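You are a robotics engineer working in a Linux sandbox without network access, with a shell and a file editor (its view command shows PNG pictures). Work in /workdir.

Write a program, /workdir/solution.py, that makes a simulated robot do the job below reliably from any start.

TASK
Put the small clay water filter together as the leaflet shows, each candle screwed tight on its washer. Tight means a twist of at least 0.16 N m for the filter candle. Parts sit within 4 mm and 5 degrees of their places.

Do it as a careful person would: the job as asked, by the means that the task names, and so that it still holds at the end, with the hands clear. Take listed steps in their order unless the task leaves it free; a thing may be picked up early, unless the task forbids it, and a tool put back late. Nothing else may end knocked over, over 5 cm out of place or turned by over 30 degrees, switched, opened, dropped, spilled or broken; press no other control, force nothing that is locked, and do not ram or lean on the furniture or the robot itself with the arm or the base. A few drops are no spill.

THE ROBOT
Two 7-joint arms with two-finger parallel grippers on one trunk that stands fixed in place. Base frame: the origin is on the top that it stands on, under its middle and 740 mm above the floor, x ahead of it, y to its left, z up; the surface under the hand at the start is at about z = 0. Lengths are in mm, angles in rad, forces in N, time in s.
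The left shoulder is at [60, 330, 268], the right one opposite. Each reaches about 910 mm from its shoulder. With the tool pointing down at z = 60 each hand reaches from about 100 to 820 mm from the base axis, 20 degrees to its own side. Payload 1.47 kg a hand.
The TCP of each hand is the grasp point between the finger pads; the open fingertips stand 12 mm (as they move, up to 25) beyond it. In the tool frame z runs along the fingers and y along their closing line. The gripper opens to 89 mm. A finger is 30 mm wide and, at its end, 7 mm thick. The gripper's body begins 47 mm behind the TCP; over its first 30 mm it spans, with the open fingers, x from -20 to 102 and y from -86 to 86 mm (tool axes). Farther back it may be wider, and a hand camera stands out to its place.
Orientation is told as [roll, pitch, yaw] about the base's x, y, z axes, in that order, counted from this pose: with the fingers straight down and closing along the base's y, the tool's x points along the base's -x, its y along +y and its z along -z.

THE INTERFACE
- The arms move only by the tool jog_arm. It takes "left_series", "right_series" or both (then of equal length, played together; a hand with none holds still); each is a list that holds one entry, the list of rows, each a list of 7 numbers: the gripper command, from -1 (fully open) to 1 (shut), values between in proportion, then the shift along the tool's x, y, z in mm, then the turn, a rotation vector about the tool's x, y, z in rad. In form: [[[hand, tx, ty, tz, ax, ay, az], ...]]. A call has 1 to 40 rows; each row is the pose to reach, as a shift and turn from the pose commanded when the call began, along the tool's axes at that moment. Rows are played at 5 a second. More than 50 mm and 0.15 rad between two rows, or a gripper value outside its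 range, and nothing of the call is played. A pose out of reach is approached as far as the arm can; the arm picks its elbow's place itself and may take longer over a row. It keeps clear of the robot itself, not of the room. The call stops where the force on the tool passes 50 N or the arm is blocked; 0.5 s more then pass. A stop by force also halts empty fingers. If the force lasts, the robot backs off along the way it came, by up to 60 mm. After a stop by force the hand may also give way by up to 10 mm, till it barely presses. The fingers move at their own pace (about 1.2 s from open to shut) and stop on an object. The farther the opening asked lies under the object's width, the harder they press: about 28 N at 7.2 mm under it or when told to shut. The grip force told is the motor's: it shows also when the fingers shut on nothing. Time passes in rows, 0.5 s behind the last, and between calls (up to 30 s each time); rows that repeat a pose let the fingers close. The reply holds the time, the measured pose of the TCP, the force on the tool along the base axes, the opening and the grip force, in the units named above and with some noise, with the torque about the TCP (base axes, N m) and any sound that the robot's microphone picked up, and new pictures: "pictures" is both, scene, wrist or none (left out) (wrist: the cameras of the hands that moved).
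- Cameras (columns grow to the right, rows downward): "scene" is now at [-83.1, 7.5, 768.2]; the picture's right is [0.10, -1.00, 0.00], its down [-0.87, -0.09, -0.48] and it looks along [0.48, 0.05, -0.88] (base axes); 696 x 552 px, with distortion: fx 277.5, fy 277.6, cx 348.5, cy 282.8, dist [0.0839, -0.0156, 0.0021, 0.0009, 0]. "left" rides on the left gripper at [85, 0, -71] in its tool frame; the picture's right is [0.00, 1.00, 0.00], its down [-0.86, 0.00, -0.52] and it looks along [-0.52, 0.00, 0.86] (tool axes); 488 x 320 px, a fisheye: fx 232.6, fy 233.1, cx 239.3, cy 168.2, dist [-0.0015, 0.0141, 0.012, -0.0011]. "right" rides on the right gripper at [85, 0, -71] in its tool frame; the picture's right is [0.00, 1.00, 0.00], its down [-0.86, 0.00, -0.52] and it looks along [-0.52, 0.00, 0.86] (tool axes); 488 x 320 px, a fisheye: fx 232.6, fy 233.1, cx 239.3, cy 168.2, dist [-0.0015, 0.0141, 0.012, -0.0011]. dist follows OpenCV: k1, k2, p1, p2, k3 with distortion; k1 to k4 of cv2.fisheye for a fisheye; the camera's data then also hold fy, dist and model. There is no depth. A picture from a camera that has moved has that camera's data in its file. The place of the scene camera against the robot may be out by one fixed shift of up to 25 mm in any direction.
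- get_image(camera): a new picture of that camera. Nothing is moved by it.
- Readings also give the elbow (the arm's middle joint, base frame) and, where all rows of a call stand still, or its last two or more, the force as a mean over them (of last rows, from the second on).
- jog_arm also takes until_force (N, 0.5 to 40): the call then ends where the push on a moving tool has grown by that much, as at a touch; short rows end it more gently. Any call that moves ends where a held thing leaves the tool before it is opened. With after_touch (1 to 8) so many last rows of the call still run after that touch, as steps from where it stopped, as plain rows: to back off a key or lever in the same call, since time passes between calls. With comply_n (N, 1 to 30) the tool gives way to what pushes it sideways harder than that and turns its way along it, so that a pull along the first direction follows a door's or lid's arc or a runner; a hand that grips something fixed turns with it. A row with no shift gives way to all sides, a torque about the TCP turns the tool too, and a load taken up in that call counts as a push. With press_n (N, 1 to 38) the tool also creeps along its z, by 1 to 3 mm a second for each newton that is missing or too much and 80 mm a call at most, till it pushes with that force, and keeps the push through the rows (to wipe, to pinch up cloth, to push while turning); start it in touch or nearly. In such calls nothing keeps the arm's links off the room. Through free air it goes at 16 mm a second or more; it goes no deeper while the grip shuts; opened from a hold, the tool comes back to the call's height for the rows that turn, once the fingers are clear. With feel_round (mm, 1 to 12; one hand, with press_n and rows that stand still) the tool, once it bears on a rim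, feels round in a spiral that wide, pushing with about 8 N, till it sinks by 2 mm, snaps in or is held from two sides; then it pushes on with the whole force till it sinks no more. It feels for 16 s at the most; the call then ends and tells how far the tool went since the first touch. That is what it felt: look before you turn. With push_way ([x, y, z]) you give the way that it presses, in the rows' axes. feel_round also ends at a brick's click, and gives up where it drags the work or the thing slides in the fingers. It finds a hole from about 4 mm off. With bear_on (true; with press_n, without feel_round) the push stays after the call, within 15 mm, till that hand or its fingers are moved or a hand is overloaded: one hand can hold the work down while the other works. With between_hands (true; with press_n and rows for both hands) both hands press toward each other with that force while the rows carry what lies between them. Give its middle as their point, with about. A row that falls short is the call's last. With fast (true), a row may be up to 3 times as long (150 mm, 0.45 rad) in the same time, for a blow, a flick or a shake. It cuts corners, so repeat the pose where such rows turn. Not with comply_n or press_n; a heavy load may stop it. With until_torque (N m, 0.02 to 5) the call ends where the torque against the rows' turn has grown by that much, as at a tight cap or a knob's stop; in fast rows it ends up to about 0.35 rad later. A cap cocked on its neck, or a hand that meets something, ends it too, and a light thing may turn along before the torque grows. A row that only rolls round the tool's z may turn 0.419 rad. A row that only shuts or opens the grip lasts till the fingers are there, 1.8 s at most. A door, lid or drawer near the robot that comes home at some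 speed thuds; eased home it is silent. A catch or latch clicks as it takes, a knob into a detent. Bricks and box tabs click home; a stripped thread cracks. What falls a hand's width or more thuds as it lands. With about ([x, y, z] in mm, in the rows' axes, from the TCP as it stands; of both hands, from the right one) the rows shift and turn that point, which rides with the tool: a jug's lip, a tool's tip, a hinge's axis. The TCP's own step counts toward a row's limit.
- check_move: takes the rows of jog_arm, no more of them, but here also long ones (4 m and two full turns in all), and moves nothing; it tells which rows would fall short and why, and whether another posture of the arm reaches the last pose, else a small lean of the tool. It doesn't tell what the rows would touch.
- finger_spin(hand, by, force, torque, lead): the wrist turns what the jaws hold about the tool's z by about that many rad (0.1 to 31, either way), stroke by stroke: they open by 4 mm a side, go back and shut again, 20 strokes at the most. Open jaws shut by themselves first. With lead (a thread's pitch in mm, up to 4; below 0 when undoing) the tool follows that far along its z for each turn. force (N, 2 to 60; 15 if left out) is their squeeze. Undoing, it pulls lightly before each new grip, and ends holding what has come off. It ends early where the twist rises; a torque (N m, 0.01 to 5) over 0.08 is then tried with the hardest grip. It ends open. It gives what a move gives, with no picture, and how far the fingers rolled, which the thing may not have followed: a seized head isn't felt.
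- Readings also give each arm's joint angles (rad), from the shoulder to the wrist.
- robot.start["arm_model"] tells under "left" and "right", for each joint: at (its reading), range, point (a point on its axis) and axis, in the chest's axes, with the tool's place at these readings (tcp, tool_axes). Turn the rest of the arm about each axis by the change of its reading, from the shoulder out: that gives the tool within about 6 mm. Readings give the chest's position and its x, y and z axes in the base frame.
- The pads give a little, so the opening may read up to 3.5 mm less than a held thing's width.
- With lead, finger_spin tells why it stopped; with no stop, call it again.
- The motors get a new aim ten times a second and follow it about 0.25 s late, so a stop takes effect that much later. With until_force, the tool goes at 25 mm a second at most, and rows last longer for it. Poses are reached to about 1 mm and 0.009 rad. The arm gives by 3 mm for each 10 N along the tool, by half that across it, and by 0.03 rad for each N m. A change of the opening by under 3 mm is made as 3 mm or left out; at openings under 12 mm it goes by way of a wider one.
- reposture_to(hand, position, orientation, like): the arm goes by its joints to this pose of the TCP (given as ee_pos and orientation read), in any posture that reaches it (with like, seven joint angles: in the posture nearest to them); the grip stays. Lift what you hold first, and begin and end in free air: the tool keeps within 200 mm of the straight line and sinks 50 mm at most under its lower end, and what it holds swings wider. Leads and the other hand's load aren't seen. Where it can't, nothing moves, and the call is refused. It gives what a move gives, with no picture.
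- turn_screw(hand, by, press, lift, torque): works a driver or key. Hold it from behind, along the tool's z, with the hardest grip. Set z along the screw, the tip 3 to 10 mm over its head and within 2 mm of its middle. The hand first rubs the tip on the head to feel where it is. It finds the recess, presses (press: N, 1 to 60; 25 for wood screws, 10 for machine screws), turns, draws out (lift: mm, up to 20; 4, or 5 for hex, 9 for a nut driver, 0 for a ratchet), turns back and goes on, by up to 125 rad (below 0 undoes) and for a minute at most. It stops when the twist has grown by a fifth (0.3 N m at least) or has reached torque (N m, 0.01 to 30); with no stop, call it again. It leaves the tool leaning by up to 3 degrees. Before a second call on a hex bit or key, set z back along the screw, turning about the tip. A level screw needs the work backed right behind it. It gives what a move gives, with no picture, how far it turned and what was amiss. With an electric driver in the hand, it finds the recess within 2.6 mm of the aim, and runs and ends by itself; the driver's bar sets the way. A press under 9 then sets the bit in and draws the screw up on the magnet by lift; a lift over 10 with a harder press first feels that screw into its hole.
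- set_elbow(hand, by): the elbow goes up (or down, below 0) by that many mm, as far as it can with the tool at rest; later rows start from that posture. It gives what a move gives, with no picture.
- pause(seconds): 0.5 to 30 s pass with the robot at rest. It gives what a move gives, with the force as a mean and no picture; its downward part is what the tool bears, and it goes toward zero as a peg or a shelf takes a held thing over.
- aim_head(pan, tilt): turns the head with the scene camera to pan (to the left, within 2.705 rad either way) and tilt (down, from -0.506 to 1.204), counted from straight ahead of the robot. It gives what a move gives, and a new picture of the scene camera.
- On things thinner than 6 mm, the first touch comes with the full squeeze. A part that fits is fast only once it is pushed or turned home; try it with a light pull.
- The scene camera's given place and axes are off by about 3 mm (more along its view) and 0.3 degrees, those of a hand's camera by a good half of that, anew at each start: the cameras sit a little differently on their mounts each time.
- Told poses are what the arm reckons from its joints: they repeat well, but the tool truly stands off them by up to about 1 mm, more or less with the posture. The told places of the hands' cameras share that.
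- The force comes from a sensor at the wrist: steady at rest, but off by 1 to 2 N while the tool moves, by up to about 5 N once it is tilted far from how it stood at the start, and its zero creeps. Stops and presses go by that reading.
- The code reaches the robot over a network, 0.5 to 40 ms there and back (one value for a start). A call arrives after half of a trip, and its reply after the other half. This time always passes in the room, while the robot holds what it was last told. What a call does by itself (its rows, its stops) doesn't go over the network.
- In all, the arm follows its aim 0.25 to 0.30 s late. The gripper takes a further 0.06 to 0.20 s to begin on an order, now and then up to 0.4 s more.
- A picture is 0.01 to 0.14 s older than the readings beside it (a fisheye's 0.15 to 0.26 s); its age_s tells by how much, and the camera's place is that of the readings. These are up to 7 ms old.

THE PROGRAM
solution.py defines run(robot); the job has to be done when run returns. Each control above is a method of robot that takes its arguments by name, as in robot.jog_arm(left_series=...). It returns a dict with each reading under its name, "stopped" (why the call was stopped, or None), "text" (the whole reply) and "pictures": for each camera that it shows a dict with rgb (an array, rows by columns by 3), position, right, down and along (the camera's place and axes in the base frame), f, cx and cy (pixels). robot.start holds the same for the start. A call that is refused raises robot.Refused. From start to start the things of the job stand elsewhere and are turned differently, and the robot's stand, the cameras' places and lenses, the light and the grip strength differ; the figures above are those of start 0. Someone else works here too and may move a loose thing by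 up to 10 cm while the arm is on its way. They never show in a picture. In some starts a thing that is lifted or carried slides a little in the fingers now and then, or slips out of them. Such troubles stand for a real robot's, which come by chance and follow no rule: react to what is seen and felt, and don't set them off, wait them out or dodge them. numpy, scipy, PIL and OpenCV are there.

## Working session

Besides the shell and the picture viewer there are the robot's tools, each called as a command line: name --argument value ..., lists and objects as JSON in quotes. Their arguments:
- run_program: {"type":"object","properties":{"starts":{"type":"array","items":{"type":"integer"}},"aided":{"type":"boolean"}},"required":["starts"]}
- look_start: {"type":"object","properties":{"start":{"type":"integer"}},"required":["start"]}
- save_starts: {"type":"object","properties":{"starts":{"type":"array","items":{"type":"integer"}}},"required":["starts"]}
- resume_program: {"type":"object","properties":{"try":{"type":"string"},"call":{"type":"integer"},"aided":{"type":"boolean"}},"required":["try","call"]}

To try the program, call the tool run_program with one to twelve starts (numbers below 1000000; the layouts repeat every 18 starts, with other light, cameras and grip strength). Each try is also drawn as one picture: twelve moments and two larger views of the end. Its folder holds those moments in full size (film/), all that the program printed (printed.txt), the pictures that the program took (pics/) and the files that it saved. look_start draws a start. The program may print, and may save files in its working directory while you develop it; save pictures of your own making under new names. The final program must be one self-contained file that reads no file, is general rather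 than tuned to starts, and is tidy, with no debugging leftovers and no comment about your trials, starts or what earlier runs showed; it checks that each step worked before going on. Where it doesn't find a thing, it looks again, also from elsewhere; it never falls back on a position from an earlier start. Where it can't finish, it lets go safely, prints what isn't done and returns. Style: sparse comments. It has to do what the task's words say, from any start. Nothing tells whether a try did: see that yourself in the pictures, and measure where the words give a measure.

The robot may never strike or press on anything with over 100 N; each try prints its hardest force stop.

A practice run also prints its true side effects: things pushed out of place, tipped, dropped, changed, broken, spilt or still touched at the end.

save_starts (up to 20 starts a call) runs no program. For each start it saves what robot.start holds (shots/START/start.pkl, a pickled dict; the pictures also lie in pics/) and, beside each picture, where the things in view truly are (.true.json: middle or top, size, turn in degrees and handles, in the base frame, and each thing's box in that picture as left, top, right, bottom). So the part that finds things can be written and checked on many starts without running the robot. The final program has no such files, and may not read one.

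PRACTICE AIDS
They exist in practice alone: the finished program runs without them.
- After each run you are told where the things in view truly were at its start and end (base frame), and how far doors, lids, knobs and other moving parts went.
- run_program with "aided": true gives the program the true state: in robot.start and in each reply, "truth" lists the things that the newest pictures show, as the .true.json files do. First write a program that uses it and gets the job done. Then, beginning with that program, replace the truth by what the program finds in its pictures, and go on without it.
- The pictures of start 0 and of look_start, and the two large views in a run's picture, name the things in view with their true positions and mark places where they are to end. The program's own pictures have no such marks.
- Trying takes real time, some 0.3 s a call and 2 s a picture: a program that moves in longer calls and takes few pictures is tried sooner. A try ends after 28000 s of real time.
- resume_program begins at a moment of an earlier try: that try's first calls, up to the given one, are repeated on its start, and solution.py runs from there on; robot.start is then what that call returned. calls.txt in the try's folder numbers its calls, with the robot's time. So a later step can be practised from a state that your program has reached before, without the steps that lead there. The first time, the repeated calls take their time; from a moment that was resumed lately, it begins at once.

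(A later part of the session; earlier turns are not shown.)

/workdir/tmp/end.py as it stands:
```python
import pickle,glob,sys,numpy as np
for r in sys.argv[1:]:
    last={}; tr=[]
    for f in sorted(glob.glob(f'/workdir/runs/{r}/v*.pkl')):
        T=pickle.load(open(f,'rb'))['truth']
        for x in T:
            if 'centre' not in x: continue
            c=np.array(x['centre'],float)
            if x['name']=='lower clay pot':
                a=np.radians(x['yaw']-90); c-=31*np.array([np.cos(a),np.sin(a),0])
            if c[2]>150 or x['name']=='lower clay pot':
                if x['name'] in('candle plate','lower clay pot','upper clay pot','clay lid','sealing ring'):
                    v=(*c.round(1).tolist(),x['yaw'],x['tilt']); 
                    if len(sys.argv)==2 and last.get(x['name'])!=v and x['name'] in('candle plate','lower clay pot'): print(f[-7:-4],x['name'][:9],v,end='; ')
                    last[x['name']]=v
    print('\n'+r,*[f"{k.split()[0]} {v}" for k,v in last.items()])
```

```bash
cd /workdir && cat src/a_geometry.py
```

```text
"""Assembles the clay water filter: plate, washers, candles, sealing ring, upper pot, lid."""
import collections
import contextlib
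import functools
import heapq
import itertools

import cv2
import numpy as np
from numpy.linalg import norm
from scipy.spatial.transform import Rotation

UP = np.array([0.0, 0.0, 1.0])
FINGERS_DOWN = np.diag([-1.0, 1.0, -1.0])
HANDS = ("left", "right")
FULL_OPEN = 88.9
BOARD_TOP = 12.0
STUD_CIRCLE, STUD_TOP, PLATE_FLOOR, STUD_ENTRY = 42.3, 29.0, 12.0, 6.5
STUD_LENGTH = STUD_TOP - PLATE_FLOOR
TAP_HEIGHT, LID_SPIGOT, PLATE_LEAD = 74.0, 8.0, 0.6


class Failed(Exception):
    """A step did not work."""


class Blocked(Failed):
    """There is no room for the hand."""


class Askew(Failed):
    """A thing lies badly in the hand."""


class Lost(Failed):
    """A thing isn't near where it was."""

    def __init__(self, thing):
        super().__init__(f"the {thing.kind} isn't where it was")
        self.thing = thing


# ---------------------------------------------------------------- geometry

def unit(v):
    v = np.asarray(v, float)
    return v / (norm(v, axis=-1, keepdims=True) + 1e-12)


def turn(rotvec):
    return Rotation.from_rotvec(rotvec).as_matrix()


def rotvec(R):
    return Rotation.from_matrix(R).as_rotvec()


def wrap(angle, period=2 * np.pi):
    return (angle + period / 2) % period - period / 2


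def heading(angle):
    angle = np.asarray(angle, float)
    return np.stack([np.cos(angle), np.sin(angle), np.zeros_like(angle)], -1)


def bearing(v):
    return np.arctan2(v[..., 1], v[..., 0])


def flat(v):
    return np.asarray(v, float) * [1, 1, 0]


def degrees_between(a, b):
    return np.degrees(np.arccos(np.clip(np.sum(unit(a) * unit(b), -1), -1, 1)))


def swing(a, b):
    """The least rotation that takes direction a to direction b."""
    normal = np.cross(a, b)
    if norm(normal) < 1e-9:
        normal = np.cross(a, [0.6, 0.8, 0.1])
    return turn(unit(normal) * np.radians(degrees_between(a, b)))


def down(yaw):
    return turn(UP * yaw) @ FINGERS_DOWN


def fan(count):
    return np.arange(count) * 2 * np.pi / count


def between(a, b, step=20.0, angle=0.1):
    """Evenly spaced poses after pose a, up to and including pose b."""
    spin = rotvec(a[1].T @ b[1])
    n = max(1, int(np.ceil(max(norm(b[0] - a[0]) / step, norm(spin) / angle) - 1e-6)))
    return [(a[0] + (b[0] - a[0]) * k / n, a[1] @ turn(spin * k / n)) for k in range(1, n + 1)]


def box_gap(*outside):
    """Signed distance to a box, from the signed distances to its slabs."""
    outside = np.stack(np.broadcast_arrays(*outside))
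    return norm(np.maximum(outside, 0), axis=0) + np.minimum(outside.max(0), 0)


# ---------------------------------------------------------------- things

STUDS = heading(fan(3)) * STUD_CIRCLE + UP * STUD_TOP

# Bodies of revolution: (colour, [(height, inner radius, outer radius), ...]) for each section.
SHAPES = {
    "lower pot": [("clay", [(0, 60, 70), (18, 66, 77), (50, 76, 87.5), (112, 75, 87.5), (130, 69, 81.5), (144, 67.5, 80)])],
    "upper pot": [("clay", [(0, 72.5, 77.5), (13, 72.5, 78.5), (42, 77, 85), (88, 78, 86), (117, 73.7, 81.2)])],
    "lid": [("clay", [(0, 0, 70), (9, 0, 70)]), ("clay", [(9, 0, 84), (12.3, 0, 84), (24, 0, 20)]),
            ("clay", [(24, 0, 14), (46, 0, 15.5)])],
    "plate": [("white", [(0, 0, 64), (12, 0, 64)]), ("white", [(8, 0, 80), (12, 0, 80)]),
              ("white", [(8, 80.2, 83.8), (30, 80.2, 83.8)])],
    "ring": [("black", [(0, 68.3, 79.3), (4.5, 68.3, 79.3)])],
    "washer": [("red", [(0, 7.3, 17.8), (4, 7.3, 17.8)])],
    "candle": [("blue", [(0, 0, 22.5), (15, 0, 22.5)]), ("white", [(15, 0, 22), (84, 0, 22), (90.5, 0, 16)])],
}


class Thing:
    """A part; p is the middle of its underside and R's third column its axis."""

    def __init__(self, kind, p, R=np.eye(3)):
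        self.kind, self.p, self.R = kind, np.array(p, float), np.array(R, float)
        self.sections = [(colour, np.array(rows, float)) for colour, rows in SHAPES[kind]]
        self.height = max(rows[-1, 0] for _, rows in self.sections)
        self.radius = max(rows[:, 2].max() for _, rows in self.sections)

    @property
    def axis(self):
        return self.R[:, 2]

    @property
    def tilt(self):
        return degrees_between(self.axis, UP)

    @property
    def middle(self):
        return self.at(self.height / 2)

    def at(self, height):
        return self.p + self.axis * height

    def copy(self):
        return Thing(self.kind, self.p, self.R)

    def part(self, colour):
        part = self.copy()
        part.sections = [section for section in self.sections if section[0] == colour]
        return part

    def seen_from(self, pose):
        return Thing(self.kind, pose[1].T @ (self.p - pose[0]), pose[1].T @ self.R)

    def carried_to(self, pose):
        return Thing(self.kind, pose[0] + pose[1] @ self.p, pose[1] @ self.R)

    @property
    def studs(self):
        return self.p + STUDS @ self.R.T

    def gap(self, points):
        local = (points - self.p) @ self.R
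        r, h = np.hypot(local[..., 0], local[..., 1]), local[..., 2]
        gaps = []
        for _, rows in self.sections:
            levels, inner, outer = rows.T
            side = r - np.interp(h, levels, outer)
            if inner.any():
                side = np.maximum(side, np.interp(h, levels, inner) - r)
            gaps.append(box_gap(side, np.maximum(levels[0] - h, h - levels[-1])))
        return np.min(gaps, 0)

    def skin(self):
        """Points on the outside."""
        around = heading(fan(16 if self.radius > 30 else 8))
        rings = [around * r + UP * h for _, rows in self.sections for h, _, r in rows]
        return np.vstack(rings + [around * self.radius + UP * self.height / 2]) @ self.R.T + self.p

    def faces(self):
        """Points in the midst of the outward faces, and their normals."""
        around, points, normals = heading(fan(24)), [], []
        for _, rows in self.sections:
            corners = np.vstack([rows[0, [1, 0]], rows[:, [2, 0]], rows[-1, [1, 0]]])
            for (r, h), (dr, dh) in zip(corners, np.diff(corners, axis=0)):
                points.append(around * (r + dr / 2) + UP * (h + dh / 2))
                normals.append(unit(around * dh - UP * dr))
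        return np.vstack(points) @ self.R.T + self.p, np.vstack(normals) @ self.R.T


class Balls:
    """An obstacle made of spheres."""

    def __init__(self, centres, radii):
        self.centres = np.array(centres, float)
        self.radii = np.broadcast_to(radii, len(self.centres))

    def gap(self, points):
        square = (points ** 2).sum(-1)[..., None] - 2 * points @ self.centres.T + (self.centres ** 2).sum(-1)
        return (np.sqrt(np.maximum(square, 0)) - self.radii).min(-1)


class Board:
    """The blue board on the table."""
    HALF = np.array([440.0, 165.0])

    def __init__(self, centre, yaw):
        self.centre, self.axes = flat(centre), heading([yaw, yaw + np.pi / 2])

    def point(self, along, across):
        return self.centre + along * self.axes[0] + across * self.axes[1] + UP * BOARD_TOP

    def inset(self, points):
        return (self.HALF - np.abs((points - self.centre) @ self.axes.T)).min(-1)

    def level(self, point):
        return BOARD_TOP if self.inset(point) > 0 else 0.0

    def gap(self, points):
        z = points[..., 2]
        return np.minimum(z, box_gap(-self.inset(points), z - BOARD_TOP))


class Leaflet:
    """The leaflet on its easel; p is under the middle of its top edge and it faces along yaw."""
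    HALF_WIDTH, HEIGHT, FRONT, BACK = 210.0, 265.0, 153.0, 45.0

    def __init__(self, p, yaw):
        self.p, self.yaw, self.axes = flat(p), yaw, heading([yaw, yaw + np.pi / 2])

    def gap(self, points):
        ahead, side = np.moveaxis((points - self.p) @ self.axes.T, -1, 0)
        above = points[..., 2] - self.HEIGHT
        face = (ahead * self.HEIGHT + above * self.FRONT) / np.hypot(self.HEIGHT, self.FRONT)
        back = (above * self.BACK - ahead * self.HEIGHT) / np.hypot(self.HEIGHT, self.BACK)
        tent = np.where(above > 0, np.hypot(ahead, above), np.maximum(face, back))
        return box_gap(tent, np.abs(side) - self.HALF_WIDTH)


HEAD_POST = Balls([(-10, 0, z) for z in range(30, 800, 50)], 58)


def clearance(spheres, obstacles):
    """The least gap for each set of spheres; spheres is (centres[..., n, 3], radii[n])."""
    centres, radii = spheres
    return np.min([(o.gap(centres) - radii).min(-1) for o in obstacles], 0)


# ---------------------------------------------------------------- the robot's body

def fingertip(width):
    """How far the fingertips stand beyond the TCP."""
    return float(np.interp(width, [0, 20, 35, 44, 60, 75, FULL_OPEN], [24.5, 25, 24.3, 23.4, 20.8, 17, 12]))


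def hand_spheres(width):
    tip, half = fingertip(width), width / 2
    link = np.array([half + 26 - 35, tip - 60.7 + 91])
    knuckle = link * 0.75 + np.array([link[1], -link[0]]) * 0.39
    rows = [(88, 0, -81, 21), (68, 0, -106, 12), (48, 0, -120, 12), (0, 44, -169, 13)]
    for side in (-1, 1):
        rows += [(0, side * 14, -135, 37), (0, side * 22, -100, 32), (0, side * 10, -67, 21), (0, side * 30, -67, 21)]
        rows += [(x, side * 38, -58, 12) for x in (-10, 10)] + [(-43, side * 7, z, 15) for z in (-97, -115)]
        for back, thick in ((3.5, 7), (12, 7), (22, 10), (32, 12)):
            rows += [(x, side * (half + thick / 2), tip - back, thick / 2) for x in (thick / 2 - 15, 0, 15 - thick / 2)]
        for x in (-5, 5):
            rows += [(x, side * (half + 26), tip - 60.7, 10), (x, side * (half + 11), tip - 46, 9),
                     (x, side * (35 + knuckle[0]), knuckle[1] - 91, 10)]
    rows = np.array(rows, float)
    return rows[:, :3], rows[:, 3]


def finger_spheres(width):
    centres, radii = hand_spheres(width)
    return centres[radii < 12], radii[radii < 12]


def placed(spheres, p, R):
    """Spheres given in the tool frame, at one pose or at many."""
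    return spheres[0] @ np.swapaxes(R, -1, -2) + p[..., None, :], spheres[1]


class Chain:
    """Kinematics of one arm, for many postures at once."""

    def __init__(self, start, hand):
        model, chest = start["arm_model"][hand], np.array(start["chest axes"]).T
        origin = np.array(start["chest position"])
        self.point = np.array(model["point"]) @ chest.T + origin
        self.axis = unit(np.array(model["axis"]) @ chest.T)
        self.cross = np.array([np.cross(np.eye(3), a) for a in self.axis])
        self.tcp = chest @ np.array(model["tcp"]) + origin
        self.tool = Rotation.from_matrix(chest @ np.array(model["tool_axes"]).T).as_matrix()
        self.zero = np.array(model["at"])
        self.low, self.high = np.array(model["range"]).T
        self.shoulder = self.point[0]
        self.pedestal = Balls([flat(self.shoulder) + UP * z for z in range(30, 300, 50)], 75)

    def forward(self, q):
        """TCP positions, tool axes, joint points and joint axes."""
        q = np.atleast_2d(q)
        R, shift = np.tile(np.eye(3), (len(q), 1, 1)), np.zeros((len(q), 3))
        points, axes = np.empty((2, len(q), 7, 3))
        for i, K in enumerate(self.cross):
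            points[:, i], axes[:, i] = R @ self.point[i] + shift, R @ self.axis[i]
            angle = (q[:, i] - self.zero[i])[:, None, None]
            R = R @ (np.eye(3) + np.sin(angle) * K + (1 - np.cos(angle)) * K @ K)
            shift = points[:, i] - R @ self.point[i]
        return R @ self.tcp + shift, R @ self.tool, points, axes

    def solve(self, p, R, q, fixed_swivel=False, steps=40):
        """Joint angles that reach the poses from q by least motion, and which of them do."""
        q = np.array(np.atleast_2d(q), float)
        for _ in range(steps):
            tcp, tool, points, axes = self.forward(q)
            error = np.hstack([(p - tcp) / 300, rotvec(R @ tool.transpose(0, 2, 1))])
            reached = np.abs(error).max(1) < 1e-3
            if reached.all():
                break
            J = np.concatenate([np.cross(axes, tcp[:, None] - points) / 300, axes], 2)
            if fixed_swivel:
                J[:, 2] = 0
            normal = J.transpose(0, 2, 1) @ J + 2e-4 * np.eye(6)
            step = (J @ np.linalg.solve(normal, error[..., None]))[..., 0]
            q += step * np.minimum(1, 0.4 / (np.abs(step).max(1, keepdims=True) + 1e-9))
        return q, reached

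    def allowed(self, q, margin=0.1):
        return ((q > self.low + margin) & (q < self.high - margin)).all(-1) & (q[..., 3] > 0.6) & (q[..., 3] < 3.0)

    def postures(self, p, R, swivels=(0.0,)):
        """Postures for the poses, with the third joint at each of the swivels: (index of the pose, joint angles)."""
        p, R = np.atleast_2d(p), np.reshape(R, (-1, 3, 3))
        wrists = [(0, 1.3), (1.5, 1.3), (-1.5, 1.3), (3.0, -1.0)] if (R[:, 2, 2] > -0.8).any() else [(0, 1.3)]
        seeds = [(-0.6 * swivel, 0.3, swivel, 1.6, *wrist, 0) for swivel in swivels for wrist in wrists]
        index, q = np.tile(np.arange(len(p)), len(seeds)), np.repeat(seeds, len(p), 0)
        q[:, 0] += self.axis[0, 2] * bearing(p - 200 * R[:, :, 2] - self.shoulder)[index]
        tool, _, axes = self.forward(q)[1:]
        q[:, 6] = np.sum(rotvec(R[index] @ tool.transpose(0, 2, 1)) * axes[:, 6], 1)
        q, reached = self.solve(p[index], R[index], q, fixed_swivel=True)
        q[:, [4, 6]] = wrap(q[:, [4, 6]])
        good = reached & self.allowed(q)
        return index[good], q[good]

    def link_spheres(self, q):
        _, tool, points, axes = self.forward(q)
        shoulder, upper, elbow, wrist, flange = (points[:, i] for i in (1, 2, 3, 4, 6))
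        forearm = axes[:, 4] * np.sign(np.sum(axes[:, 4] * (wrist - elbow), 1))[:, None]
        housing = shoulder + axes[:, 1] * 78 * self.axis[0, 2]
        rows = [(housing + (upper - shoulder) * k, 42) for k in (0, 0.1, 0.2, 0.3, 0.45)]
        rows += [(shoulder + (upper - shoulder) * k, 44) for k in (0.25, 0.35, 0.45, 0.6, 0.8, 1)]
        rows += [(elbow + axes[:, 3] * d, 56) for d in (-35, 35)]
        rows += [(wrist - forearm * d, 52) for d in (60, 120, 180, 240, 290)]
        rows += [(wrist + axes[:, 5] * d, 48) for d in (-30, 30)]
        rows += [(flange - tool[:, :, 2] * d, 44) for d in (20, 60, 100)]
        return np.stack([c for c, _ in rows], 1), np.array([r for _, r in rows], float)
```

```bash
cd /workdir && cat src/b_vision.py; cat dev/harness.py
```

```text
# ---------------------------------------------------------------- vision

def ramp(x, low, high):
    return np.clip((x - low) / (high - low), 0, 1)


def sample(image, uv):
    points = np.ascontiguousarray(uv, np.float32).reshape(-1, 2)
    points = np.vstack([points, np.zeros((-len(points) % 1024 or 1024, 2), np.float32)]).reshape(-1, 1024, 2)
    values = cv2.remap(image, points, None, cv2.INTER_LINEAR, borderValue=0)
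    return values.ravel()[:uv.size // 2].reshape(uv.shape[:-1])


def camera_pose(picture):
    axes = np.array([picture["right"], picture["down"], picture["along"]], float).T
    return np.array(picture["position"], float), Rotation.from_matrix(axes).as_matrix()


class View:
    """A picture with its camera, its colour classes and the parts of it that the hand hides."""

    def __init__(self, picture, arm=None):
        self.arm, self.pose = arm, arm.pose if arm else camera_pose(picture)
        self.focal = np.array([picture["f"], picture.get("fy", picture["f"])])
        self.centre = np.array([picture["cx"], picture["cy"]])
        self.lens, self.fisheye = np.array(picture["dist"], float), picture.get("model") == "fisheye"
        self.rgb = rgb = self.balanced(np.asarray(picture["rgb"], np.float32))
        r, g, b = cv2.split(rgb)
        least, most = rgb.min(2), rgb.max(2)
        bright = np.clip(np.percentile(least, 97), 170, 250)
        red, grey = ramp((r - g) / (r + 15), 0.25, 0.42), ramp(least / (most + 1), 0.65, 0.8)
        self.member = {
            "clay": red, "red": red, "blue": ramp((b - g) / (b + 25), 0.2, 0.3),
            "board": ramp((g - r) / (g + 15), 0.1, 0.18) * ramp((b - g) / (b + 25), 0.3, 0.22),
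            "white": ramp(cv2.blur(least, (3, 3)) / bright, 0.6, 0.8) * grey,
            "black": ramp(most / bright, 0.4, 0.27) * (1 - red)}
        self.shaded = {**self.member, "white": 0.6 * self.member["white"] + 0.4 * grey * ramp(least / bright, 0.1, 0.25)}
        r, g, b = cv2.split(22 * np.sqrt(rgb + 4))
        self.contrast = {"clay": r - g, "red": r - 2 * g + b, "blue": b - 1.2 * g + 0.2 * r,
                         "white": 1.4 * least - 0.4 * most, "black": -most}
        self.open = np.zeros(r.shape, np.float32)
        self.open[2:-2, 2:-2] = 1
        if arm:
            self.hide_hand()

    @staticmethod
    def balanced(rgb):
        grey = rgb[(rgb.min(2) > 0.72 * rgb.max(2)) & (rgb.min(2) > 60) & (rgb.max(2) < 240)]
        if len(grey) < 2000:
            return rgb
        return rgb / np.median(grey / grey.mean(1, keepdims=True), 0)

    def hide_hand(self):
        rows, columns = np.indices(self.open.shape)
        self.open[np.hypot(columns - self.centre[0], rows - self.centre[1]) > 245] = 0
        eye = self.camera()[0]
        for centre, radius in zip(*placed(finger_spheres(self.arm.width), *self.pose)):
            ring = centre + (radius + 1.5) * heading(fan(10)) @ swing(UP, unit(centre - eye)).T
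            cv2.fillConvexPoly(self.open, self.project(ring).round().astype(np.int32), 0)
        self.open[-15:] = 0

    def camera(self, mount=None):
        """Place and axes, corrected by the error of the mount (a shift and a turn in the tool frame)."""
        if not self.arm:
            return self.pose
        mount, (p, R) = self.arm.mount if mount is None else mount, self.pose
        return p + R @ (self.arm.eye + mount[:3]), R @ turn(mount[3:]) @ self.arm.eye_axes

    def project(self, points, mount=None):
        eye, axes = self.camera(mount)
        local = (points - eye) @ axes
        k = self.lens
        if self.fisheye:
            off = np.hypot(local[..., 0], local[..., 1]) + 1e-9
            angle = np.arctan2(off, local[..., 2])
            bent = angle * np.polyval([*k[::-1], 1], np.minimum(angle, 1.3) ** 2)
            return local[..., :2] * (bent / off)[..., None] * self.focal + self.centre
        x, y = np.moveaxis(np.clip(local[..., :2] / np.maximum(local[..., 2:], 1), -1.6, 1.6), -1, 0)
        r2 = x * x + y * y
        gain = 1 + r2 * (k[0] + r2 * (k[1] + r2 * k[4]))
        return np.stack([x * gain + 2 * k[2] * x * y + k[3] * (r2 + 2 * x * x),
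                         y * gain + k[2] * (r2 + 2 * y * y) + 2 * k[3] * x * y], -1) * self.focal + self.centre


def evidence(views, colour, points):
    """How much of the colour the views show at the points, and how many views see them."""
    total = count = 0
    for view in views:
        uv = view.project(points)
        seen = sample(view.open, uv)
        if colour not in ("clay", "red"):
            seen = seen * (1 - 0.8 * sample(view.member["clay"], uv))
        total, count = total + seen * sample(view.member[colour], uv), count + seen
    return total / (count + 0.05), count


def in_sight(eye, points, occluders):
    ways, far = unit(eye - points), norm(eye - points, axis=-1)
    run, free = np.full(far.shape, 2.0), np.ones(far.shape, bool)
    for _ in range(22 if occluders else 0):
        gap = np.min([o.gap(points + ways * np.minimum(run, far)[..., None]) for o in occluders], 0)
        free &= gap > 0
        run += np.maximum(gap, 2.5)
    return free


def outline(thing, eye):
    """Points where the thing's sections end as seen from the eye: (colour, points, outward ways), in its own frame."""
    eye = (eye - thing.p) @ thing.R
    out, parts = heading(fan(int(20 + 1.2 * thing.radius))), []
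    for colour, rows in thing.sections:
        corners = np.vstack([rows[:, [2, 0]], rows[::-1][:, [1, 0]]])
        sides = np.roll(corners, -1, 0) - corners
        normals = unit(sides[:, ::-1] * [1, -1])
        points, ways = [], []
        for (r, h), side, normal, before in zip(corners, sides, normals, np.roll(normals, 1, 0)):
            if r == 0:
                continue
            ring = out * r + UP * h
            a, b = (out * n[0] + UP * n[1] for n in (before, normal))
            face_a, face_b = (np.sum(n * (eye - ring), 1) for n in (a, b))
            edge = face_a * face_b < 0
            if before[0] * normal[1] > before[1] * normal[0]:
                points.append(ring[edge])
                ways.append(unit(a * np.abs(face_b)[:, None] + b * np.abs(face_a)[:, None])[edge])
            grazing = (r * normal[0] + (h - eye[2]) * normal[1]) / (np.hypot(*eye[:2]) * normal[0] + 1e-9)
            if normal[0] > 0.1 and abs(grazing) < 1:
                k = np.arange(2, norm(side), 4)[:, None] / norm(side)
                for radial in heading(bearing(eye) + np.array([-1, 1]) * np.arccos(grazing)):
                    points.append(radial * (r + k * side[0]) + UP * (h + k * side[1]))
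                    ways.append(np.tile(radial * normal[0] + UP * normal[1], (len(k), 1)))
        parts.append((colour, np.vstack(points), np.vstack(ways)))
    return parts


def edges(thing, view, reach, occluders):
    """The thing's outline points that should show in the view, with the colour edge nearest to each."""
    eye, found = view.camera()[0], []
    reach = max(reach, np.ceil(330 / norm(eye - thing.middle)))
    steps = np.arange(-reach, reach + 0.1, 0.5)
    for colour, local, ways in outline(thing, eye):
        points, ways = local @ thing.R.T + thing.p, ways @ thing.R.T
        uv = view.project(points)
        normals = unit(view.project(points + 0.3 * ways) - uv)

        def along(image, shift):
            return sample(image, uv[:, None] + normals[:, None] * (steps + shift)[:, None])

        inside, outside = along(view.shaded[colour], -2), along(view.shaded[colour], 2.5)
        drop = along(view.contrast[colour], -1) - along(view.contrast[colour], 1)
        fit = drop * ramp(inside - outside, 0.0, 0.4) * (1 - 0.4 * (steps / reach) ** 2)
        rows, best = np.arange(len(uv)), np.clip(fit.argmax(1), 1, len(steps) - 2)
        window = np.abs(steps - steps[best, None]) <= 1.01
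        weight = np.maximum(drop - 0.5 * drop[rows, best, None], 0) * window + 1e-6 * window
        offset = (weight * steps).sum(1) / weight.sum(1)
        keep = (along(view.open, 0)[:, len(steps) // 2] > 0.99) & (along(view.open, 0)[rows, best] > 0.99)
        beside = points + ways * 1.5
        keep &= (outside.min(1) < 0.7) & in_sight(eye, beside, [thing] + occluders)
        keep &= in_sight(2 * beside - eye, beside, [thing.part(colour)])
        found.append(np.column_stack([local, uv + normals * offset[:, None], normals, ramp(fit[rows, best], 12, 40)])[keep])
    return np.vstack(found)


def descend(residuals, x, weights, scale):
    """Gauss-Newton; the first residuals have the weights and are outliers well beyond the scale."""
    for _ in range(5):
        r = residuals(x)
        w = np.ones(len(r))
        w[:len(weights)] = weights / (1 + (r[:len(weights)] / scale) ** 2)
        J = np.stack([residuals(x + e) - r for e in np.eye(len(x)) * 1e-3], 1) * 1e3
        J = np.vstack([J * w[:, None], 0.03 * np.eye(len(x))])
        x = x - np.linalg.lstsq(J, np.r_[r * w, np.zeros(len(x))], rcond=None)[0]
    return x


def fit(thing, views, prior, occluders=(), reaches=(9, 5, 3, 2), marks=(), calibrate=False):
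    """Moves the thing onto its edges in the views and returns the share of its outline that then lies on one.

    prior(thing) gives residuals for what is known of its pose; marks are (view, point of the thing, pixel).
    With calibrate, the mount error of the views' camera is fitted too."""
    sight_lines = np.vstack([np.linspace(thing.middle, view.camera()[0], 16) for view in views])
    occluders = [o for o in occluders if o is not thing and o.gap(sight_lines).min() < thing.radius + thing.height / 2 + 20]
    arm, scale = views[0].arm, np.array([1, 1, 1, 100, 100, 100])
    for reach in reaches:
        matches = [edges(thing, view, reach, occluders) for view in views]
        strength = np.concatenate([m[:, 7] for m in matches])
        if strength.sum() < 8:
            return 0.0
        weights = np.concatenate([m[:, 7] * np.sqrt(40 / (20 + len(m))) for m in matches])
        middle, axes = thing.middle, thing.R

        def residuals(x):
            thing.R = axes @ turn(x[3:6] / 100)
            thing.p = middle + x[:3] - thing.axis * thing.height / 2
            mount = x[7:] / scale if calibrate else None
            rows = [np.sum((v.project(m[:, :3] @ thing.R.T + thing.p, mount) - m[:, 3:5]) * m[:, 5:7], 1) + x[6]
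                    for v, m in zip(views, matches)]
            rows += [3 * (v.project(thing.p + thing.R @ point, mount) - uv) for v, point, uv in marks]
            rows += [prior(thing), [x[5] * (0.01 if marks else 1000), x[6] / 0.15]]
            return np.concatenate(rows + ([x[7:] / [2, 2, 2, 0.3, 0.3, 0.3]] if calibrate else []))

        x = descend(residuals, np.r_[np.zeros(7), arm.mount * scale if calibrate else []], weights, 0.3 + 0.35 * reach)
        misses = residuals(x)[:len(weights)]
        if calibrate:
            arm.mount = x[7:] / scale
    slack = [np.full(len(m), max(0.65 * reaches[-1], 220 / norm(v.camera()[0] - thing.middle))) for v, m in zip(views, matches)]
    hits = (np.abs(misses) < np.concatenate(slack)) & (strength > 0.3)
    by_view = np.split(hits, np.cumsum([len(m) for m in matches])[:-1])
    return float(min([hits.sum() / (len(hits) + 6)] + [part.mean() + 0.25 for part in by_view if len(part) > 20]))


def near(expected, across, height, tilt):
    """A prior: the thing has about the expected place, height and slope (mm, mm, degrees)."""
    middle, axis = expected.middle, expected.axis.copy()
    slope = np.radians([tilt, tilt, 500] if abs(axis[2]) > 0.7 else [500, 500, tilt])
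    return lambda thing: np.r_[(thing.middle - middle) / [across, across, height], (thing.axis - axis) / slope]


def visible(view, points, occluders):
    return (sample(view.open, view.project(points)) > 0.99) & in_sight(view.camera()[0], points, occluders)


def stud_spots(plate, view, studs, occluders):
    """A map of small dark spots in the plane of the studs' tops, 4 cells to the mm; None where no stud shows."""
    if not visible(view, plate.studs[studs] + UP, occluders).any():
        return None
    line = np.arange(-240, 241) / 4
    cells = np.stack([*np.meshgrid(line, line), np.full((len(line), len(line)), STUD_TOP)], -1)
    uv = view.project(cells @ plate.R.T + plate.p)
    dark = np.where(sample(view.open, uv) > 0.99, sample(view.contrast["black"], uv), -255).astype(np.float32)
    core = cv2.GaussianBlur(dark, None, 4)
    halo = np.zeros((41, 41), np.uint8)
    cv2.circle(halo, (20, 20), 19, 1)
    return core - cv2.dilate(core, halo)


def fit_plate(plate, views, prior, occluders=(), studs=(0, 1, 2), calibrate=False):
    """Fits the plate, and its turn by the dark bores of the given studs; returns the quality and the studs seen."""
    studs, occluders = list(studs), [o for o in occluders if o is not plate]
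    quality = fit(plate, views, prior, occluders, calibrate=calibrate)
    maps = [(view, stud_spots(plate, view, studs, occluders)) for view in views if studs and quality > 0.4]
    maps = [(view, spots) for view, spots in maps if spots is not None]
    if not maps:
        return quality, []
    turns = np.radians(np.arange(-60, 60))
    cells = 240 + 4 * STUD_CIRCLE * heading(turns[:, None] + fan(3)[studs])[..., :2]
    found = sum(np.maximum(sample(cv2.dilate(spots, np.ones((9, 9))), cells), 0).sum(1) for _, spots in maps).argmax()
    marks, seen = [], set()
    for (view, spots), (stud, cell) in itertools.product(maps, zip(studs, cells[found].round().astype(int))):
        patch = spots[cell[1] - 16:cell[1] + 17, cell[0] - 16:cell[0] + 17]
        if patch.max() > 15:
            moments = cv2.moments(np.maximum(patch - 0.5 * patch.max(), 0))
            spot = (cell - 256 + np.array([moments["m10"], moments["m01"]]) / moments["m00"]) / 4
            marks.append((view, STUDS[stud], view.project(plate.p + plate.R @ [*spot, STUD_TOP])))
            seen.add(stud)
    if marks:
        plate.R = plate.R @ turn(UP * turns[found])
        quality = fit(plate, views, prior, occluders, (3, 2), marks, calibrate)
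    return quality, sorted(seen)


# Circles that should (or, with a negative weight, should not) show a colour: (colour, height, radius, weight).
PATTERNS = {
    "lower pot": [("clay", 142, 74, 0.7), ("clay", 80, 82, 0.3), ("clay", 142, 105, -0.6)],
    "upper pot": [("clay", 115, 77, 0.7), ("clay", 60, 82, 0.3), ("clay", 115, 105, -0.6)],
    "lid": [("clay", 12, 74, 0.5), ("clay", 20, 35, 0.5), ("clay", 12, 98, -0.6)],
    "plate": [("white", 28, 77, 0.5), ("white", 12, 25, 0.5), ("white", 28, 97, -0.6)],
    "ring": [("black", 4, 74, 1.0), ("black", 4, 58, -0.4), ("black", 4, 90, -0.4)],
    "washer": [("red", 3, 12.7, 1.0), ("red", 3, 26, -0.8), ("red", 3, 1, -0.3)],
    "candle": [("blue", 7, 14, 0.4), ("white", 30, 14, 0.2), ("white", 55, 14, 0.2), ("white", 78, 14, 0.2),
               ("white", 55, 36, -0.2)],
}


def grid(centre, radius, step):
    line = np.arange(-radius, radius + 1, step)
    cells = np.stack([*np.meshgrid(line, line), np.zeros((len(line), len(line)))], -1).reshape(-1, 3)
    return cells[norm(cells, axis=1) <= radius] + flat(centre)


def peaks(points, scores, apart, count):
    scores, best = np.array(scores), []
    while len(best) < count and len(scores) and scores.max() > 0.35:
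        best.append(scores.argmax())
        scores[norm(points - points[best[-1]], axis=1) < apart] = 0
    return best


def guesses(kind, views, area, levels):
    """Likely poses of such a thing resting at one of the levels, best first; area(step) gives the places to try."""
    model, pattern = Thing(kind, np.zeros(3)), PATTERNS[kind]
    around = heading(fan(16 if model.radius > 30 else 8))
    cells = area({"ring": 3, "washer": 3, "candle": 5}.get(kind, 7))
    stances = [(0.0, [np.eye(3)], pattern[0][0], np.array([pattern[0][2], 0, pattern[0][1]]))]
    if kind == "candle":
        stances = [(0.0, [np.eye(3)], "white", UP * 78), (model.height, [FINGERS_DOWN], "blue", UP * 7),
                   (model.radius, [swing(UP, way) for way in heading(fan(24))], "blue", UP * 7)]
    things, scores = [], []
    for level, (rise, turns, telltale, anchor) in itertools.product(levels, stances):
        spots = cells + UP * (level + rise + (turns[0] @ anchor)[2])
        spots = spots[evidence(views, telltale, spots)[0] > 0.45]
        for R in turns if len(spots) else []:
            p = spots - R @ anchor
            score = sum(weight * evidence(views, colour, p[:, None] + (around * r + UP * h) @ R.T)[0].mean(1)
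                        for colour, h, r, weight in pattern)
            for i in peaks(p, score, 0.8 * model.radius, 12):
                things.append(Thing(kind, p[i], R))
                scores.append(score[i])
    return [(scores[i], things[i]) for i in peaks(np.array([t.middle for t in things]), scores, 0.5 * model.radius, 80)]


def overlap(thing, other, depth=9.0):
    if isinstance(other, Thing):
        alike = other.kind == thing.kind or min(thing.radius, other.radius) > 30
        if alike and norm(thing.middle - other.middle) < min(60, 1.2 * thing.radius) or thing.gap(other.skin()).min() < -depth:
            return True
    return other.gap(np.vstack([thing.skin(), thing.middle])).min() < -depth


def likeness(thing, views, occluders):
    """The share of the thing's surface in sight that has its colour, for the colour that fares worst."""
    shares = []
    for colour in {colour for colour, _ in thing.sections}:
        right = count = 0
        for view in views:
            eye, (points, normals) = view.camera()[0], thing.part(colour).faces()
            seen = (np.sum(unit(eye - points) * normals, 1) > 0.3) & visible(view, points + normals, occluders + [thing])
            lit = seen * np.clip(0.3 + 1.5 * normals[:, 2], 0.2, 1)
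            right, count = right + lit @ ramp(sample(view.shaded[colour], view.project(points)), 0, 0.8), count + lit.sum()
        shares.append((right + 1.5) / (count + 2))
    return min(shares)


def detect(kind, count, views, area, levels, known, vacant=()):
    """Up to so many such things that fit the views and aren't among the known; at vacant places they must fit well."""
    found, doubtful, tries = [], [], 0
    for score, thing in guesses(kind, views, area, levels):
        if len(found) == count or tries == 4 * count + 3:
            break
        others = [o for o in known + found if o.gap(thing.middle) < 260]
        if any(overlap(thing, o, 15) for o in others):
            continue
        close = sorted(views, key=lambda v: norm(v.camera()[0] - thing.middle))
        close = [v for v in close if visible(v, thing.skin(), others).mean() > 0.35][:3]
        if not close:
            continue
        tries += 1
        quality = fit(thing, close, near(thing, 30, 3, 4 if kind == "candle" else 2), others, (12, 7, 4, 3))
        quality *= ramp(likeness(thing, close, others), 0.2, 0.6) * ramp(score, -0.2, 0.65)
        if quality > 0.45 and not any(overlap(thing, o) for o in others):
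            found += [thing] * bool(quality > 0.72)
            doubtful += [(quality, thing)] * all(norm(thing.middle - spot) > 30 for spot in vacant)
    for _, thing in sorted(doubtful, key=lambda pair: -pair[0]):
        if len(found) < count and not any(overlap(thing, o) for o in found):
            found.append(thing)
    return found


def find_tap(pot, views):
    """The way that the lower pot's tap points, from its blue handle."""
    ways = heading(fan(180))
    spots = pot.p + np.array([ways * r + UP * TAP_HEIGHT for r in (120, 130, 140, 148)])
    shown = evidence(views, "blue", spots)[0].mean(0)
    best = np.convolve(np.tile(shown, 3), np.ones(3), "same")[180:360].argmax()
    close = degrees_between(ways, ways[best]) < 9
    return unit(shown[close] @ ways[close] + 1e-3 * ways[best])


def find_board(views):
    line = np.arange(-900, 1100, 4.0)
    cells = np.stack([*np.meshgrid(line, line), np.full((len(line), len(line)), BOARD_TOP)], -1)
    blue = (evidence(views, "board", cells)[0] > 0.55).astype(np.uint8)
    blue = cv2.morphologyEx(blue, cv2.MORPH_OPEN, np.ones((3, 3), np.uint8))
    count, labels, stats, _ = cv2.connectedComponentsWithStats(cv2.dilate(blue, np.ones((9, 9), np.uint8)))
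    if count < 2:
        return None
    points = cells[(labels == 1 + stats[1:, cv2.CC_STAT_AREA].argmax()) & (blue > 0)][:, :2]
    centre, size, angle = cv2.minAreaRect(points.astype(np.float32))
    if max(size) < 500:
        return None
    return Board([*centre, 0], np.radians(angle + (0 if size[0] > size[1] else 90)))


def find_leaflet(views, board):
    """The leaflet beside the board, from its bright face and the step in brightness round it."""
    slope = np.array([Leaflet.FRONT, 0, -Leaflet.HEIGHT])

    def on_face(poses, spots):
        across, lower = np.transpose(spots)
        yaw = poses[:, 2:]
        return (flat(poses)[:, None] + heading(yaw + np.pi / 2) * across[:, None] * Leaflet.HALF_WIDTH
                + heading(yaw) * lower[:, None] * slope[0] + UP * (Leaflet.HEIGHT + lower[:, None] * slope[2]))

    def border(inset):
        k, side = np.linspace(0.1, 0.9, 6), 1 - inset / Leaflet.HALF_WIDTH
        ends = inset / norm(slope), 1 - inset / norm(slope)
        return [(2 * x - 1, end) for x in k for end in ends] + [(s * side, x) for x in k for s in (-1, 1)]

    def step(poses, width):
        total = 0
        for view in views:
            inner, outer = (view.project(on_face(poses, border(d))) for d in (width, -width))
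            seen = sample(view.open, inner) * sample(view.open, outer)
            white = view.member["white"]
            total = total + (seen * (sample(white, inner) - sample(white, outer))).sum(1)
        return total

    poses = np.array([[*board.point(u, side * v)[:2], bearing(-side * board.axes[1]) + yaw] for side in (-1, 1)
                      for u in range(-600, 601, 20) for v in range(260, 520, 15) for yaw in (-0.3, -0.15, 0, 0.15, 0.3)])
    face, count = evidence(views, "white", on_face(poses, list(itertools.product((-0.85, 0, 0.85), (0.4, 0.95)))))
    poses = poses[(face.mean(1) > 0.5) & (count.mean(1) > 1)]
    if not len(poses):
        return None
    for width in (16, 10, 6, 4):
        best = poses[step(poses, width).argmax()]
        poses = best + np.array(list(itertools.product(range(-3, 4), repeat=3))) * [1, 1, 1 / 200] * width / 3
    return Leaflet(best, best[2]) if step(best[None], 6)[0] > 8 else None


# ======== DEV HARNESS (not in the final program)
import pickle, time, os, sys, traceback
np.set_printoptions(precision=1, suppress=True, linewidth=220)
_KIND={'candle plate':'plate','rubber washer':'washer','sealing ring':'ring','upper clay pot':'upper pot','clay lid':'lid','filter candle':'candle','lower clay pot':'lower pot'}
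BUDGET=1100; FAILS=4
class _S: n=0; depth=0; f=None; truth=[]; npic=0; cell=None; cpu=0; fails=0
def _log(*a):
    _S.f.write(f'{_S.n:4d} '+' '*_S.depth+' '.join(str(x) for x in a)+'\n'); _S.f.flush()
def _terr(t):
    best=None
    for x in _S.truth:
        if _KIND.get(x['name'])==t.kind and 'centre' in x:
            c=np.array(x['centre'],float)
            if t.kind=='lower pot': c=c-31*heading(np.radians(x['yaw']-90))
            if best is None or norm(t.middle-c)<norm(best[0]): best=(t.middle-c,x['tilt'],x['yaw'])
    return '' if best is None else f' err{best[0]} tt{best[1]} ty{best[2]}'
def _d(x):
    if isinstance(x,Thing): return f'<{x.kind} {x.middle} tilt {x.tilt:.1f}>'
    if isinstance(x,Arm): return x.hand[0].upper()
    if isinstance(x,View): return f'v{x.no}'
    if isinstance(x,(list,tuple)): return '['+','.join(_d(y) for y in x[:4 if x and isinstance(x[0],View) else 1])+']'
    if isinstance(x,np.ndarray): return str(x) if x.size<=7 else f'a{x.shape}'
    if isinstance(x,float): return f'{x:.3g}'
    return getattr(x,'__name__',None) or (str(x)[:40] if not isinstance(x,functools.partial) else x.func.__name__)
class _Robot:
    def __init__(s,r): s.r=r; s.start=r.start; s.Refused=r.Refused
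    def __getattr__(s,name):
        def call(**k):
            _S.n+=1
            if _S.n>BUDGET or _S.fails>FAILS: raise RuntimeError('dev budget')
            try: rep=getattr(s.r,name)(**k)
            except s.Refused as e:
                _log('  . REFUSED STOP',name,str(e)[:80],np.array(k.get('position',0)),np.array(k.get('like',0)),'from',[a.q for a in _S.cell.arms]); raise
            if rep.get('truth'): _S.truth=rep['truth']
            h=k.get('hand') or ('left' if 'left_series' in k else 'right' if 'right_series' in k else None)
            if h:
                opt={a:b for a,b in k.items() if a.startswith('until')}
                _log(f"  . {name[:3]} {h[0]} t{rep['time_s']:.0f}",np.array(rep[h+'_ee_pos']),'w',rep[h+'_gripper_width'],'g',rep[h+'_grasp_force'],'F',np.array(rep[h+'_contact_force']),'Mz',rep[h+'_moment'][2],f"q7 {rep[h+'_joint angles'][6]:.2f}",opt or '',('STOP '+rep['stopped'][:70]) if rep['stopped'] else '',rep.get('heard') or '')
            elif rep.get('heard'): _log('  . heard',rep['heard'])
            return rep
        return call
_vinit=View.__init__
def _view_init(s,picture,arm=None):
    _vinit(s,picture,arm); s.no=_S.npic; _S.npic+=1
    c=_S.cell
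    pickle.dump({'pic':picture,'hand':arm and arm.hand,'pose':s.pose,'eye':arm and (arm.eye,arm.eye_axes),'width':arm and arm.width,'mount':arm and arm.mount.copy(),'truth':_S.truth,
      'things':[(t.kind,t.p.copy(),t.R.copy()) for t in c.things if not(arm and t is arm.held)],'load':arm and arm.load and (arm.load.kind,arm.load.p,arm.load.R),'leaflet':c.leaflet and (c.leaflet.p,c.leaflet.yaw)},open(f'v{s.no:03d}.pkl','wb'))
View.__init__=_view_init
def _wrap(cls,name,after=None,enter=True):
    f=getattr(cls,name)
    @functools.wraps(f)
    def g(s,*a,**k):
        if name=='check_load': _S.qs=[]
        if name=='recover': _S.fails+=0.3 if 'slipped' in str(a[0]) else 1
        if enter: _log('>',name,*[_d(x) for x in a])
        _S.depth+=1
        try: r=f(s,*a,**k)
        except Failed as e:
            _S.depth-=1; _log('!',name,type(e).__name__,e); raise
        _S.depth-=1
        if after: _log('=',name,after(s,r,*a))
        return r
    setattr(cls,name,g)
_fit=fit
def fit(*a,**k):
    _S.q=q=_fit(*a,**k); _S.qs=getattr(_S,'qs',[])[-8:]+[q]; return q
_wrap(Cell,'measure',lambda s,r,t,v,*a:f"{r} q{_S.q:.2f} {_d(v)} {_d(t)}{_terr(t)}"+(f' yaw {np.degrees(bearing(t.R[:,0])):.1f} {s.studs_seen}' if t.kind=='plate' else ''),False)
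_wrap(Cell,'check_load',lambda s,r,a,*x:f"q{_S.qs[0]:.2f}/{max(_S.qs):.2f} {_d(r)} mid {a.load.middle} axis {a.load.axis*57.3}{_terr(a.carried)}",False)
_wrap(Cell,'calibrate',lambda s,r,a,*x:f"q{_S.q:.2f} {a.mount*[1,1,1,573,573,573]}")
_wrap(Cell,'lower',lambda s,r,a,seat,*x:f"{r} off {a.carried.p-seat.p}",False)
_wrap(Cell,'find_missing',lambda s,r,*a:' '.join(_d(t) for t in s.things),False)
_wrap(Arm,'approach',lambda s,r,p,R,c,*a:f"{p[r[0]]} z{R[r[0]][:,2]*10} x{R[r[0]][:,0]*10} cost {c[r[0]]:.1f} q{r[1]}",False)
_wrap(Arm,'ease_out')
_wrap(Arm,'weight',lambda s,r:f'{r:.2f}',False)
_wrap(Arm,'twisting',lambda s,r:f'{r:.3f}',False)
for _n in 'pick hover align let_go observe hunt set_aside hand_over'.split(): _wrap(Cell,_n)
for _n in 'secure_candles place_plate place_washer tamp mount_candle take_hold screw centre_plate place_ring nudge_ring stack recover withdraw'.split(): _wrap(Job,_n)
_wrap(Job,'find_ring',lambda s,r,a,t:f'q{_S.q:.2f} {_d(t)}{_terr(t)}',False)
def _state(job):
    ix=lambda t:job.things.index(t)
    return dict(things=[(t.kind,t.p,t.R) for t in job.things],mounted=[ix(t) for t in job.mounted],board=job.board and (job.board.centre,bearing(job.board.axes[0])),
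      leaflet=job.leaflet and (job.leaflet.p,job.leaflet.yaw),rest={k:v for k,v in job.__dict__.items() if isinstance(v,(np.ndarray,float,int))},
      screwer=job.screwer and job.arms.index(job.screwer),arms=[dict(mount=a.mount,aim=a.aim,opening=a.opening) for a in job.arms],reply={k:v for k,v in job.reply.items() if k not in('pictures','truth')},n=_S.n,npic=_S.npic)
_attempt=Job.attempt
def _att(s,step,*a,**k):
    if _S.depth or getattr(_S,'inside',0): return _attempt(s,step,*a,**k)
    _S.step+=1
    if _S.step<_S.first or _S.step>LAST: return
    pickle.dump(_state(s),open(f'state{_S.step}.pkl','wb')); _log('#### step',_S.step,'call',_S.n,f'cpu {time.process_time():.0f}')
    _S.inside=1
    try: return _attempt(s,step,*a,**k)
    finally: _S.inside=0
Job.attempt=_att
_jinit=Job.__init__
def _ji(s,robot):
    if RESUME:
        robot.start=pickle.load(open(f'/workdir/runs/{RESUME[0]}/start.pkl','rb'))
    pickle.dump(robot.start,open('start.pkl','wb'))
    _jinit(s,robot); _S.cell=s; _S.step=-1; _S.first=0
    if RESUME:
        d=pickle.load(open(f'/workdir/runs/{RESUME[0]}/state{RESUME[1]}.pkl','rb')); _S.first=RESUME[1]; _S.n=d['n']; _S.npic=d['npic']
        s.things=[Thing(*t) for t in d['things']]; s.mounted=[s.things[i] for i in d['mounted']]; s.board=Board(*d['board']); s.leaflet=d['leaflet'] and Leaflet(*d['leaflet'])
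        s.__dict__.update(d['rest']); s.reply=d['reply']; s.screwer=None if d.get('screwer') is None else s.arms[d['screwer']]
        for a,x in zip(s.arms,d['arms']): a.__dict__.update(x)
Job.__init__=_ji
_run=run
def run(robot):
    _S.f=open('log.txt','w')
    try: _run(_Robot(robot))
    except Exception: _log(traceback.format_exc()); print(traceback.format_exc()[-(30 if "dev budget" in traceback.format_exc() else 600):])
    _log('#### end',f'cpu {time.process_time():.0f}')
```

```bash
cd /workdir && grep '####\| ! ' runs/037_start15/log.txt | cut -c1-140; echo; grep '####\| ! ' runs/037_start13/log.txt | cut -c1-140 | head -50; python tmp/end.py 037_start6 037_start2 037_start15 037_start13
```

```text
   0 #### step 0 call 0 cpu 0
  62 #### step 1 call 62 cpu 11
  82 #### step 2 call 82 cpu 13
 114 #### step 3 call 114 cpu 18
 142 #### step 4 call 142 cpu 21
 179 #### step 5 call 179 cpu 24
 179   ! approach Blocked the right hand has no free way in
 179  ! pick Blocked the right hand has no free way in
 225 #### step 6 call 225 cpu 28
 291 #### step 7 call 291 cpu 32
 360 #### step 8 call 360 cpu 37
 365   ! approach Blocked the left hand has no free way in
 365  ! pick Blocked the left hand has no free way in
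 367   ! approach Blocked the right hand has no free way in
 367  ! pick Blocked the right hand has no free way in
 367 ! mount_candle Failed no hand can get at the candle
 367   ! approach Blocked the left hand has no free way in
 367  ! pick Blocked the left hand has no free way in
 367   ! approach Blocked the right hand has no free way in
 367  ! pick Blocked the right hand has no free way in
 367 ! mount_candle Failed no hand can get at the candle
 367   ! approach Blocked the left hand has no free way in
 367  ! pick Blocked the left hand has no free way in
 367   ! approach Blocked the right hand has no free way in
 367  ! pick Blocked the right hand has no free way in
 367 ! mount_candle Failed no hand can get at the candle
 367   ! approach Blocked the left hand has no free way in
 367  ! pick Blocked the left hand has no free way in
 367   ! approach Blocked the right hand has no free way in
 367  ! pick Blocked the right hand has no free way in
 367 ! mount_candle Failed no hand can get at the candle
 367   ! approach Blocked the left hand has no free way in
 367  ! pick Blocked the left hand has no free way in
 367   ! approach Blocked the right hand has no free way in
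 367  ! pick Blocked the right hand has no free way in
 367 ! mount_candle Failed no hand can get at the candle
 367   ! approach Blocked the left hand has no free way in
 367  ! pick Blocked the left hand has no free way in
 367   ! approach Blocked the right hand has no free way in
 367  ! pick Blocked the right hand has no free way in
 367 ! mount_candle Failed no hand can get at the candle
 367   ! approach Blocked the left hand has no free way in
 367  ! pick Blocked the left hand has no free way in
 367   ! approach Blocked the right hand has no free way in
 367  ! pick Blocked the right hand has no free way in
 367 ! mount_candle Failed no hand can get at the candle
 367   ! approach Blocked the left hand has no free way in
 367  ! pick Blocked the left hand has no free way in
 367   ! approach Blocked the right hand has no free way in
 367  ! pick Blocked the right hand has no free way in
 367 ! mount_candle Failed no hand can get at the candle
 367   ! approach Blocked the left hand has no free way in
 367  ! pick Blocked the left hand has no free way in
 367   ! approach Blocked the right hand has no free way in
 367  ! pick Blocked the right hand has no free way in
 367 ! mount_candle Failed no hand can get at the candle
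 367   ! approach Blocked the left hand has no free way in
 367  ! pick Blocked the left hand has no free way in
 367   ! approach Blocked the right hand has no free way in
 367  ! pick Blocked the right hand has no free way in
 367 ! mount_candle Failed no hand can get at the candle
 367   ! approach Blocked the left hand has no free way in
 367  ! pick Blocked the left hand has no free way in
 367   ! approach Blocked the right hand has no free way in
 367  ! pick Blocked the right hand has no free way in
 367 ! mount_candle Failed no hand can get at the candle
 367   ! approach Blocked the left hand has no free way in
 367  ! pick Blocked the left hand has no free way in
 367   ! approach Blocked the right hand has no free way in
 367  ! pick Blocked the right hand has no free way in
 367 ! mount_candle Failed no hand can get at the candle
 367 #### end cpu 40

   0 #### step 0 call 0 cpu 0
  54 #### step 1 call 54 cpu 11
  74 #### step 2 call 74 cpu 14
 106 #### step 3 call 106 cpu 17
 133 #### step 4 call 133 cpu 21
 160 #### step 5 call 160 cpu 23
 190 #### step 6 call 190 cpu 27
 256 #### step 7 call 256 cpu 32
 322 #### step 8 call 322 cpu 36
 344  ! set_aside Failed the candle came down on something
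 344 ! mount_candle Failed the candle came down on something
 424 #### step 9 call 424 cpu 45
 456 #### step 10 call 456 cpu 51
 490   ! approach Blocked the right hand has no free way in
 490  ! nudge_ring Blocked the right hand has no free way in
 490 ! place_ring Blocked the right hand has no free way in
 492   ! approach Blocked the left hand has no free way in
 492  ! pick Blocked the left hand has no free way in
 492   ! approach Blocked the right hand has no free way in
 492  ! pick Blocked the right hand has no free way in
 492 ! place_ring Failed no hand can get at the ring
 492   ! approach Blocked the left hand has no free way in
 492  ! pick Blocked the left hand has no free way in
 492   ! approach Blocked the right hand has no free way in
 492  ! pick Blocked the right hand has no free way in
 492 ! place_ring Failed no hand can get at the ring
 492   ! approach Blocked the left hand has no free way in
 492  ! pick Blocked the left hand has no free way in
 492   ! approach Blocked the right hand has no free way in
 492  ! pick Blocked the right hand has no free way in
 492 ! place_ring Failed no hand can get at the ring
 492   ! approach Blocked the left hand has no free way in
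 492  ! pick Blocked the left hand has no free way in
 492   ! approach Blocked the right hand has no free way in
 492  ! pick Blocked the right hand has no free way in
 492 ! place_ring Failed no hand can get at the ring
 492   ! approach Blocked the left hand has no free way in
 492  ! pick Blocked the left hand has no free way in
 492   ! approach Blocked the right hand has no free way in
 492  ! pick Blocked the right hand has no free way in
 492 ! place_ring Failed no hand can get at the ring
 492   ! approach Blocked the left hand has no free way in
 492  ! pick Blocked the left hand has no free way in
 492   ! approach Blocked the right hand has no free way in
 492  ! pick Blocked the right hand has no free way in
 492 ! place_ring Failed no hand can get at the ring
 492   ! approach Blocked the left hand has no free way in
 492  ! pick Blocked the left hand has no free way in
 492   ! approach Blocked the right hand has no free way in
 492  ! pick Blocked the right hand has no free way in

037_start6 lower (371.1, 81.9, 85.0, 45.0, 0) candle (371.0, 82.0, 164.0, -75.0, 0) sealing (370.0, 81.0, 164.0, 15.0, 0) upper (373.0, 82.0, 225.0, 169.0, 0) clay (375.0, 83.0, 299.0, 73.0, 0)

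037_start2 lower (455.0, 170.5, 85.0, 89.0, 0) candle (455.0, 171.0, 164.0, 90.0, 0) sealing (455.0, 169.0, 164.0, 149.0, 0) upper (455.0, 170.0, 225.0, -154.0, 0) clay (455.0, 170.0, 299.0, 120.0, 0)

037_start15 lower (371.1, 81.9, 85.0, 45.0, 0) candle (371.0, 83.0, 164.0, -53.0, 0)

037_start13 lower (455.0, 169.0, 85.0, 90.0, 0) candle (455.0, 169.0, 164.0, 89.0, 0) sealing (454.0, 168.0, 164.0, 60.0, 0)
```

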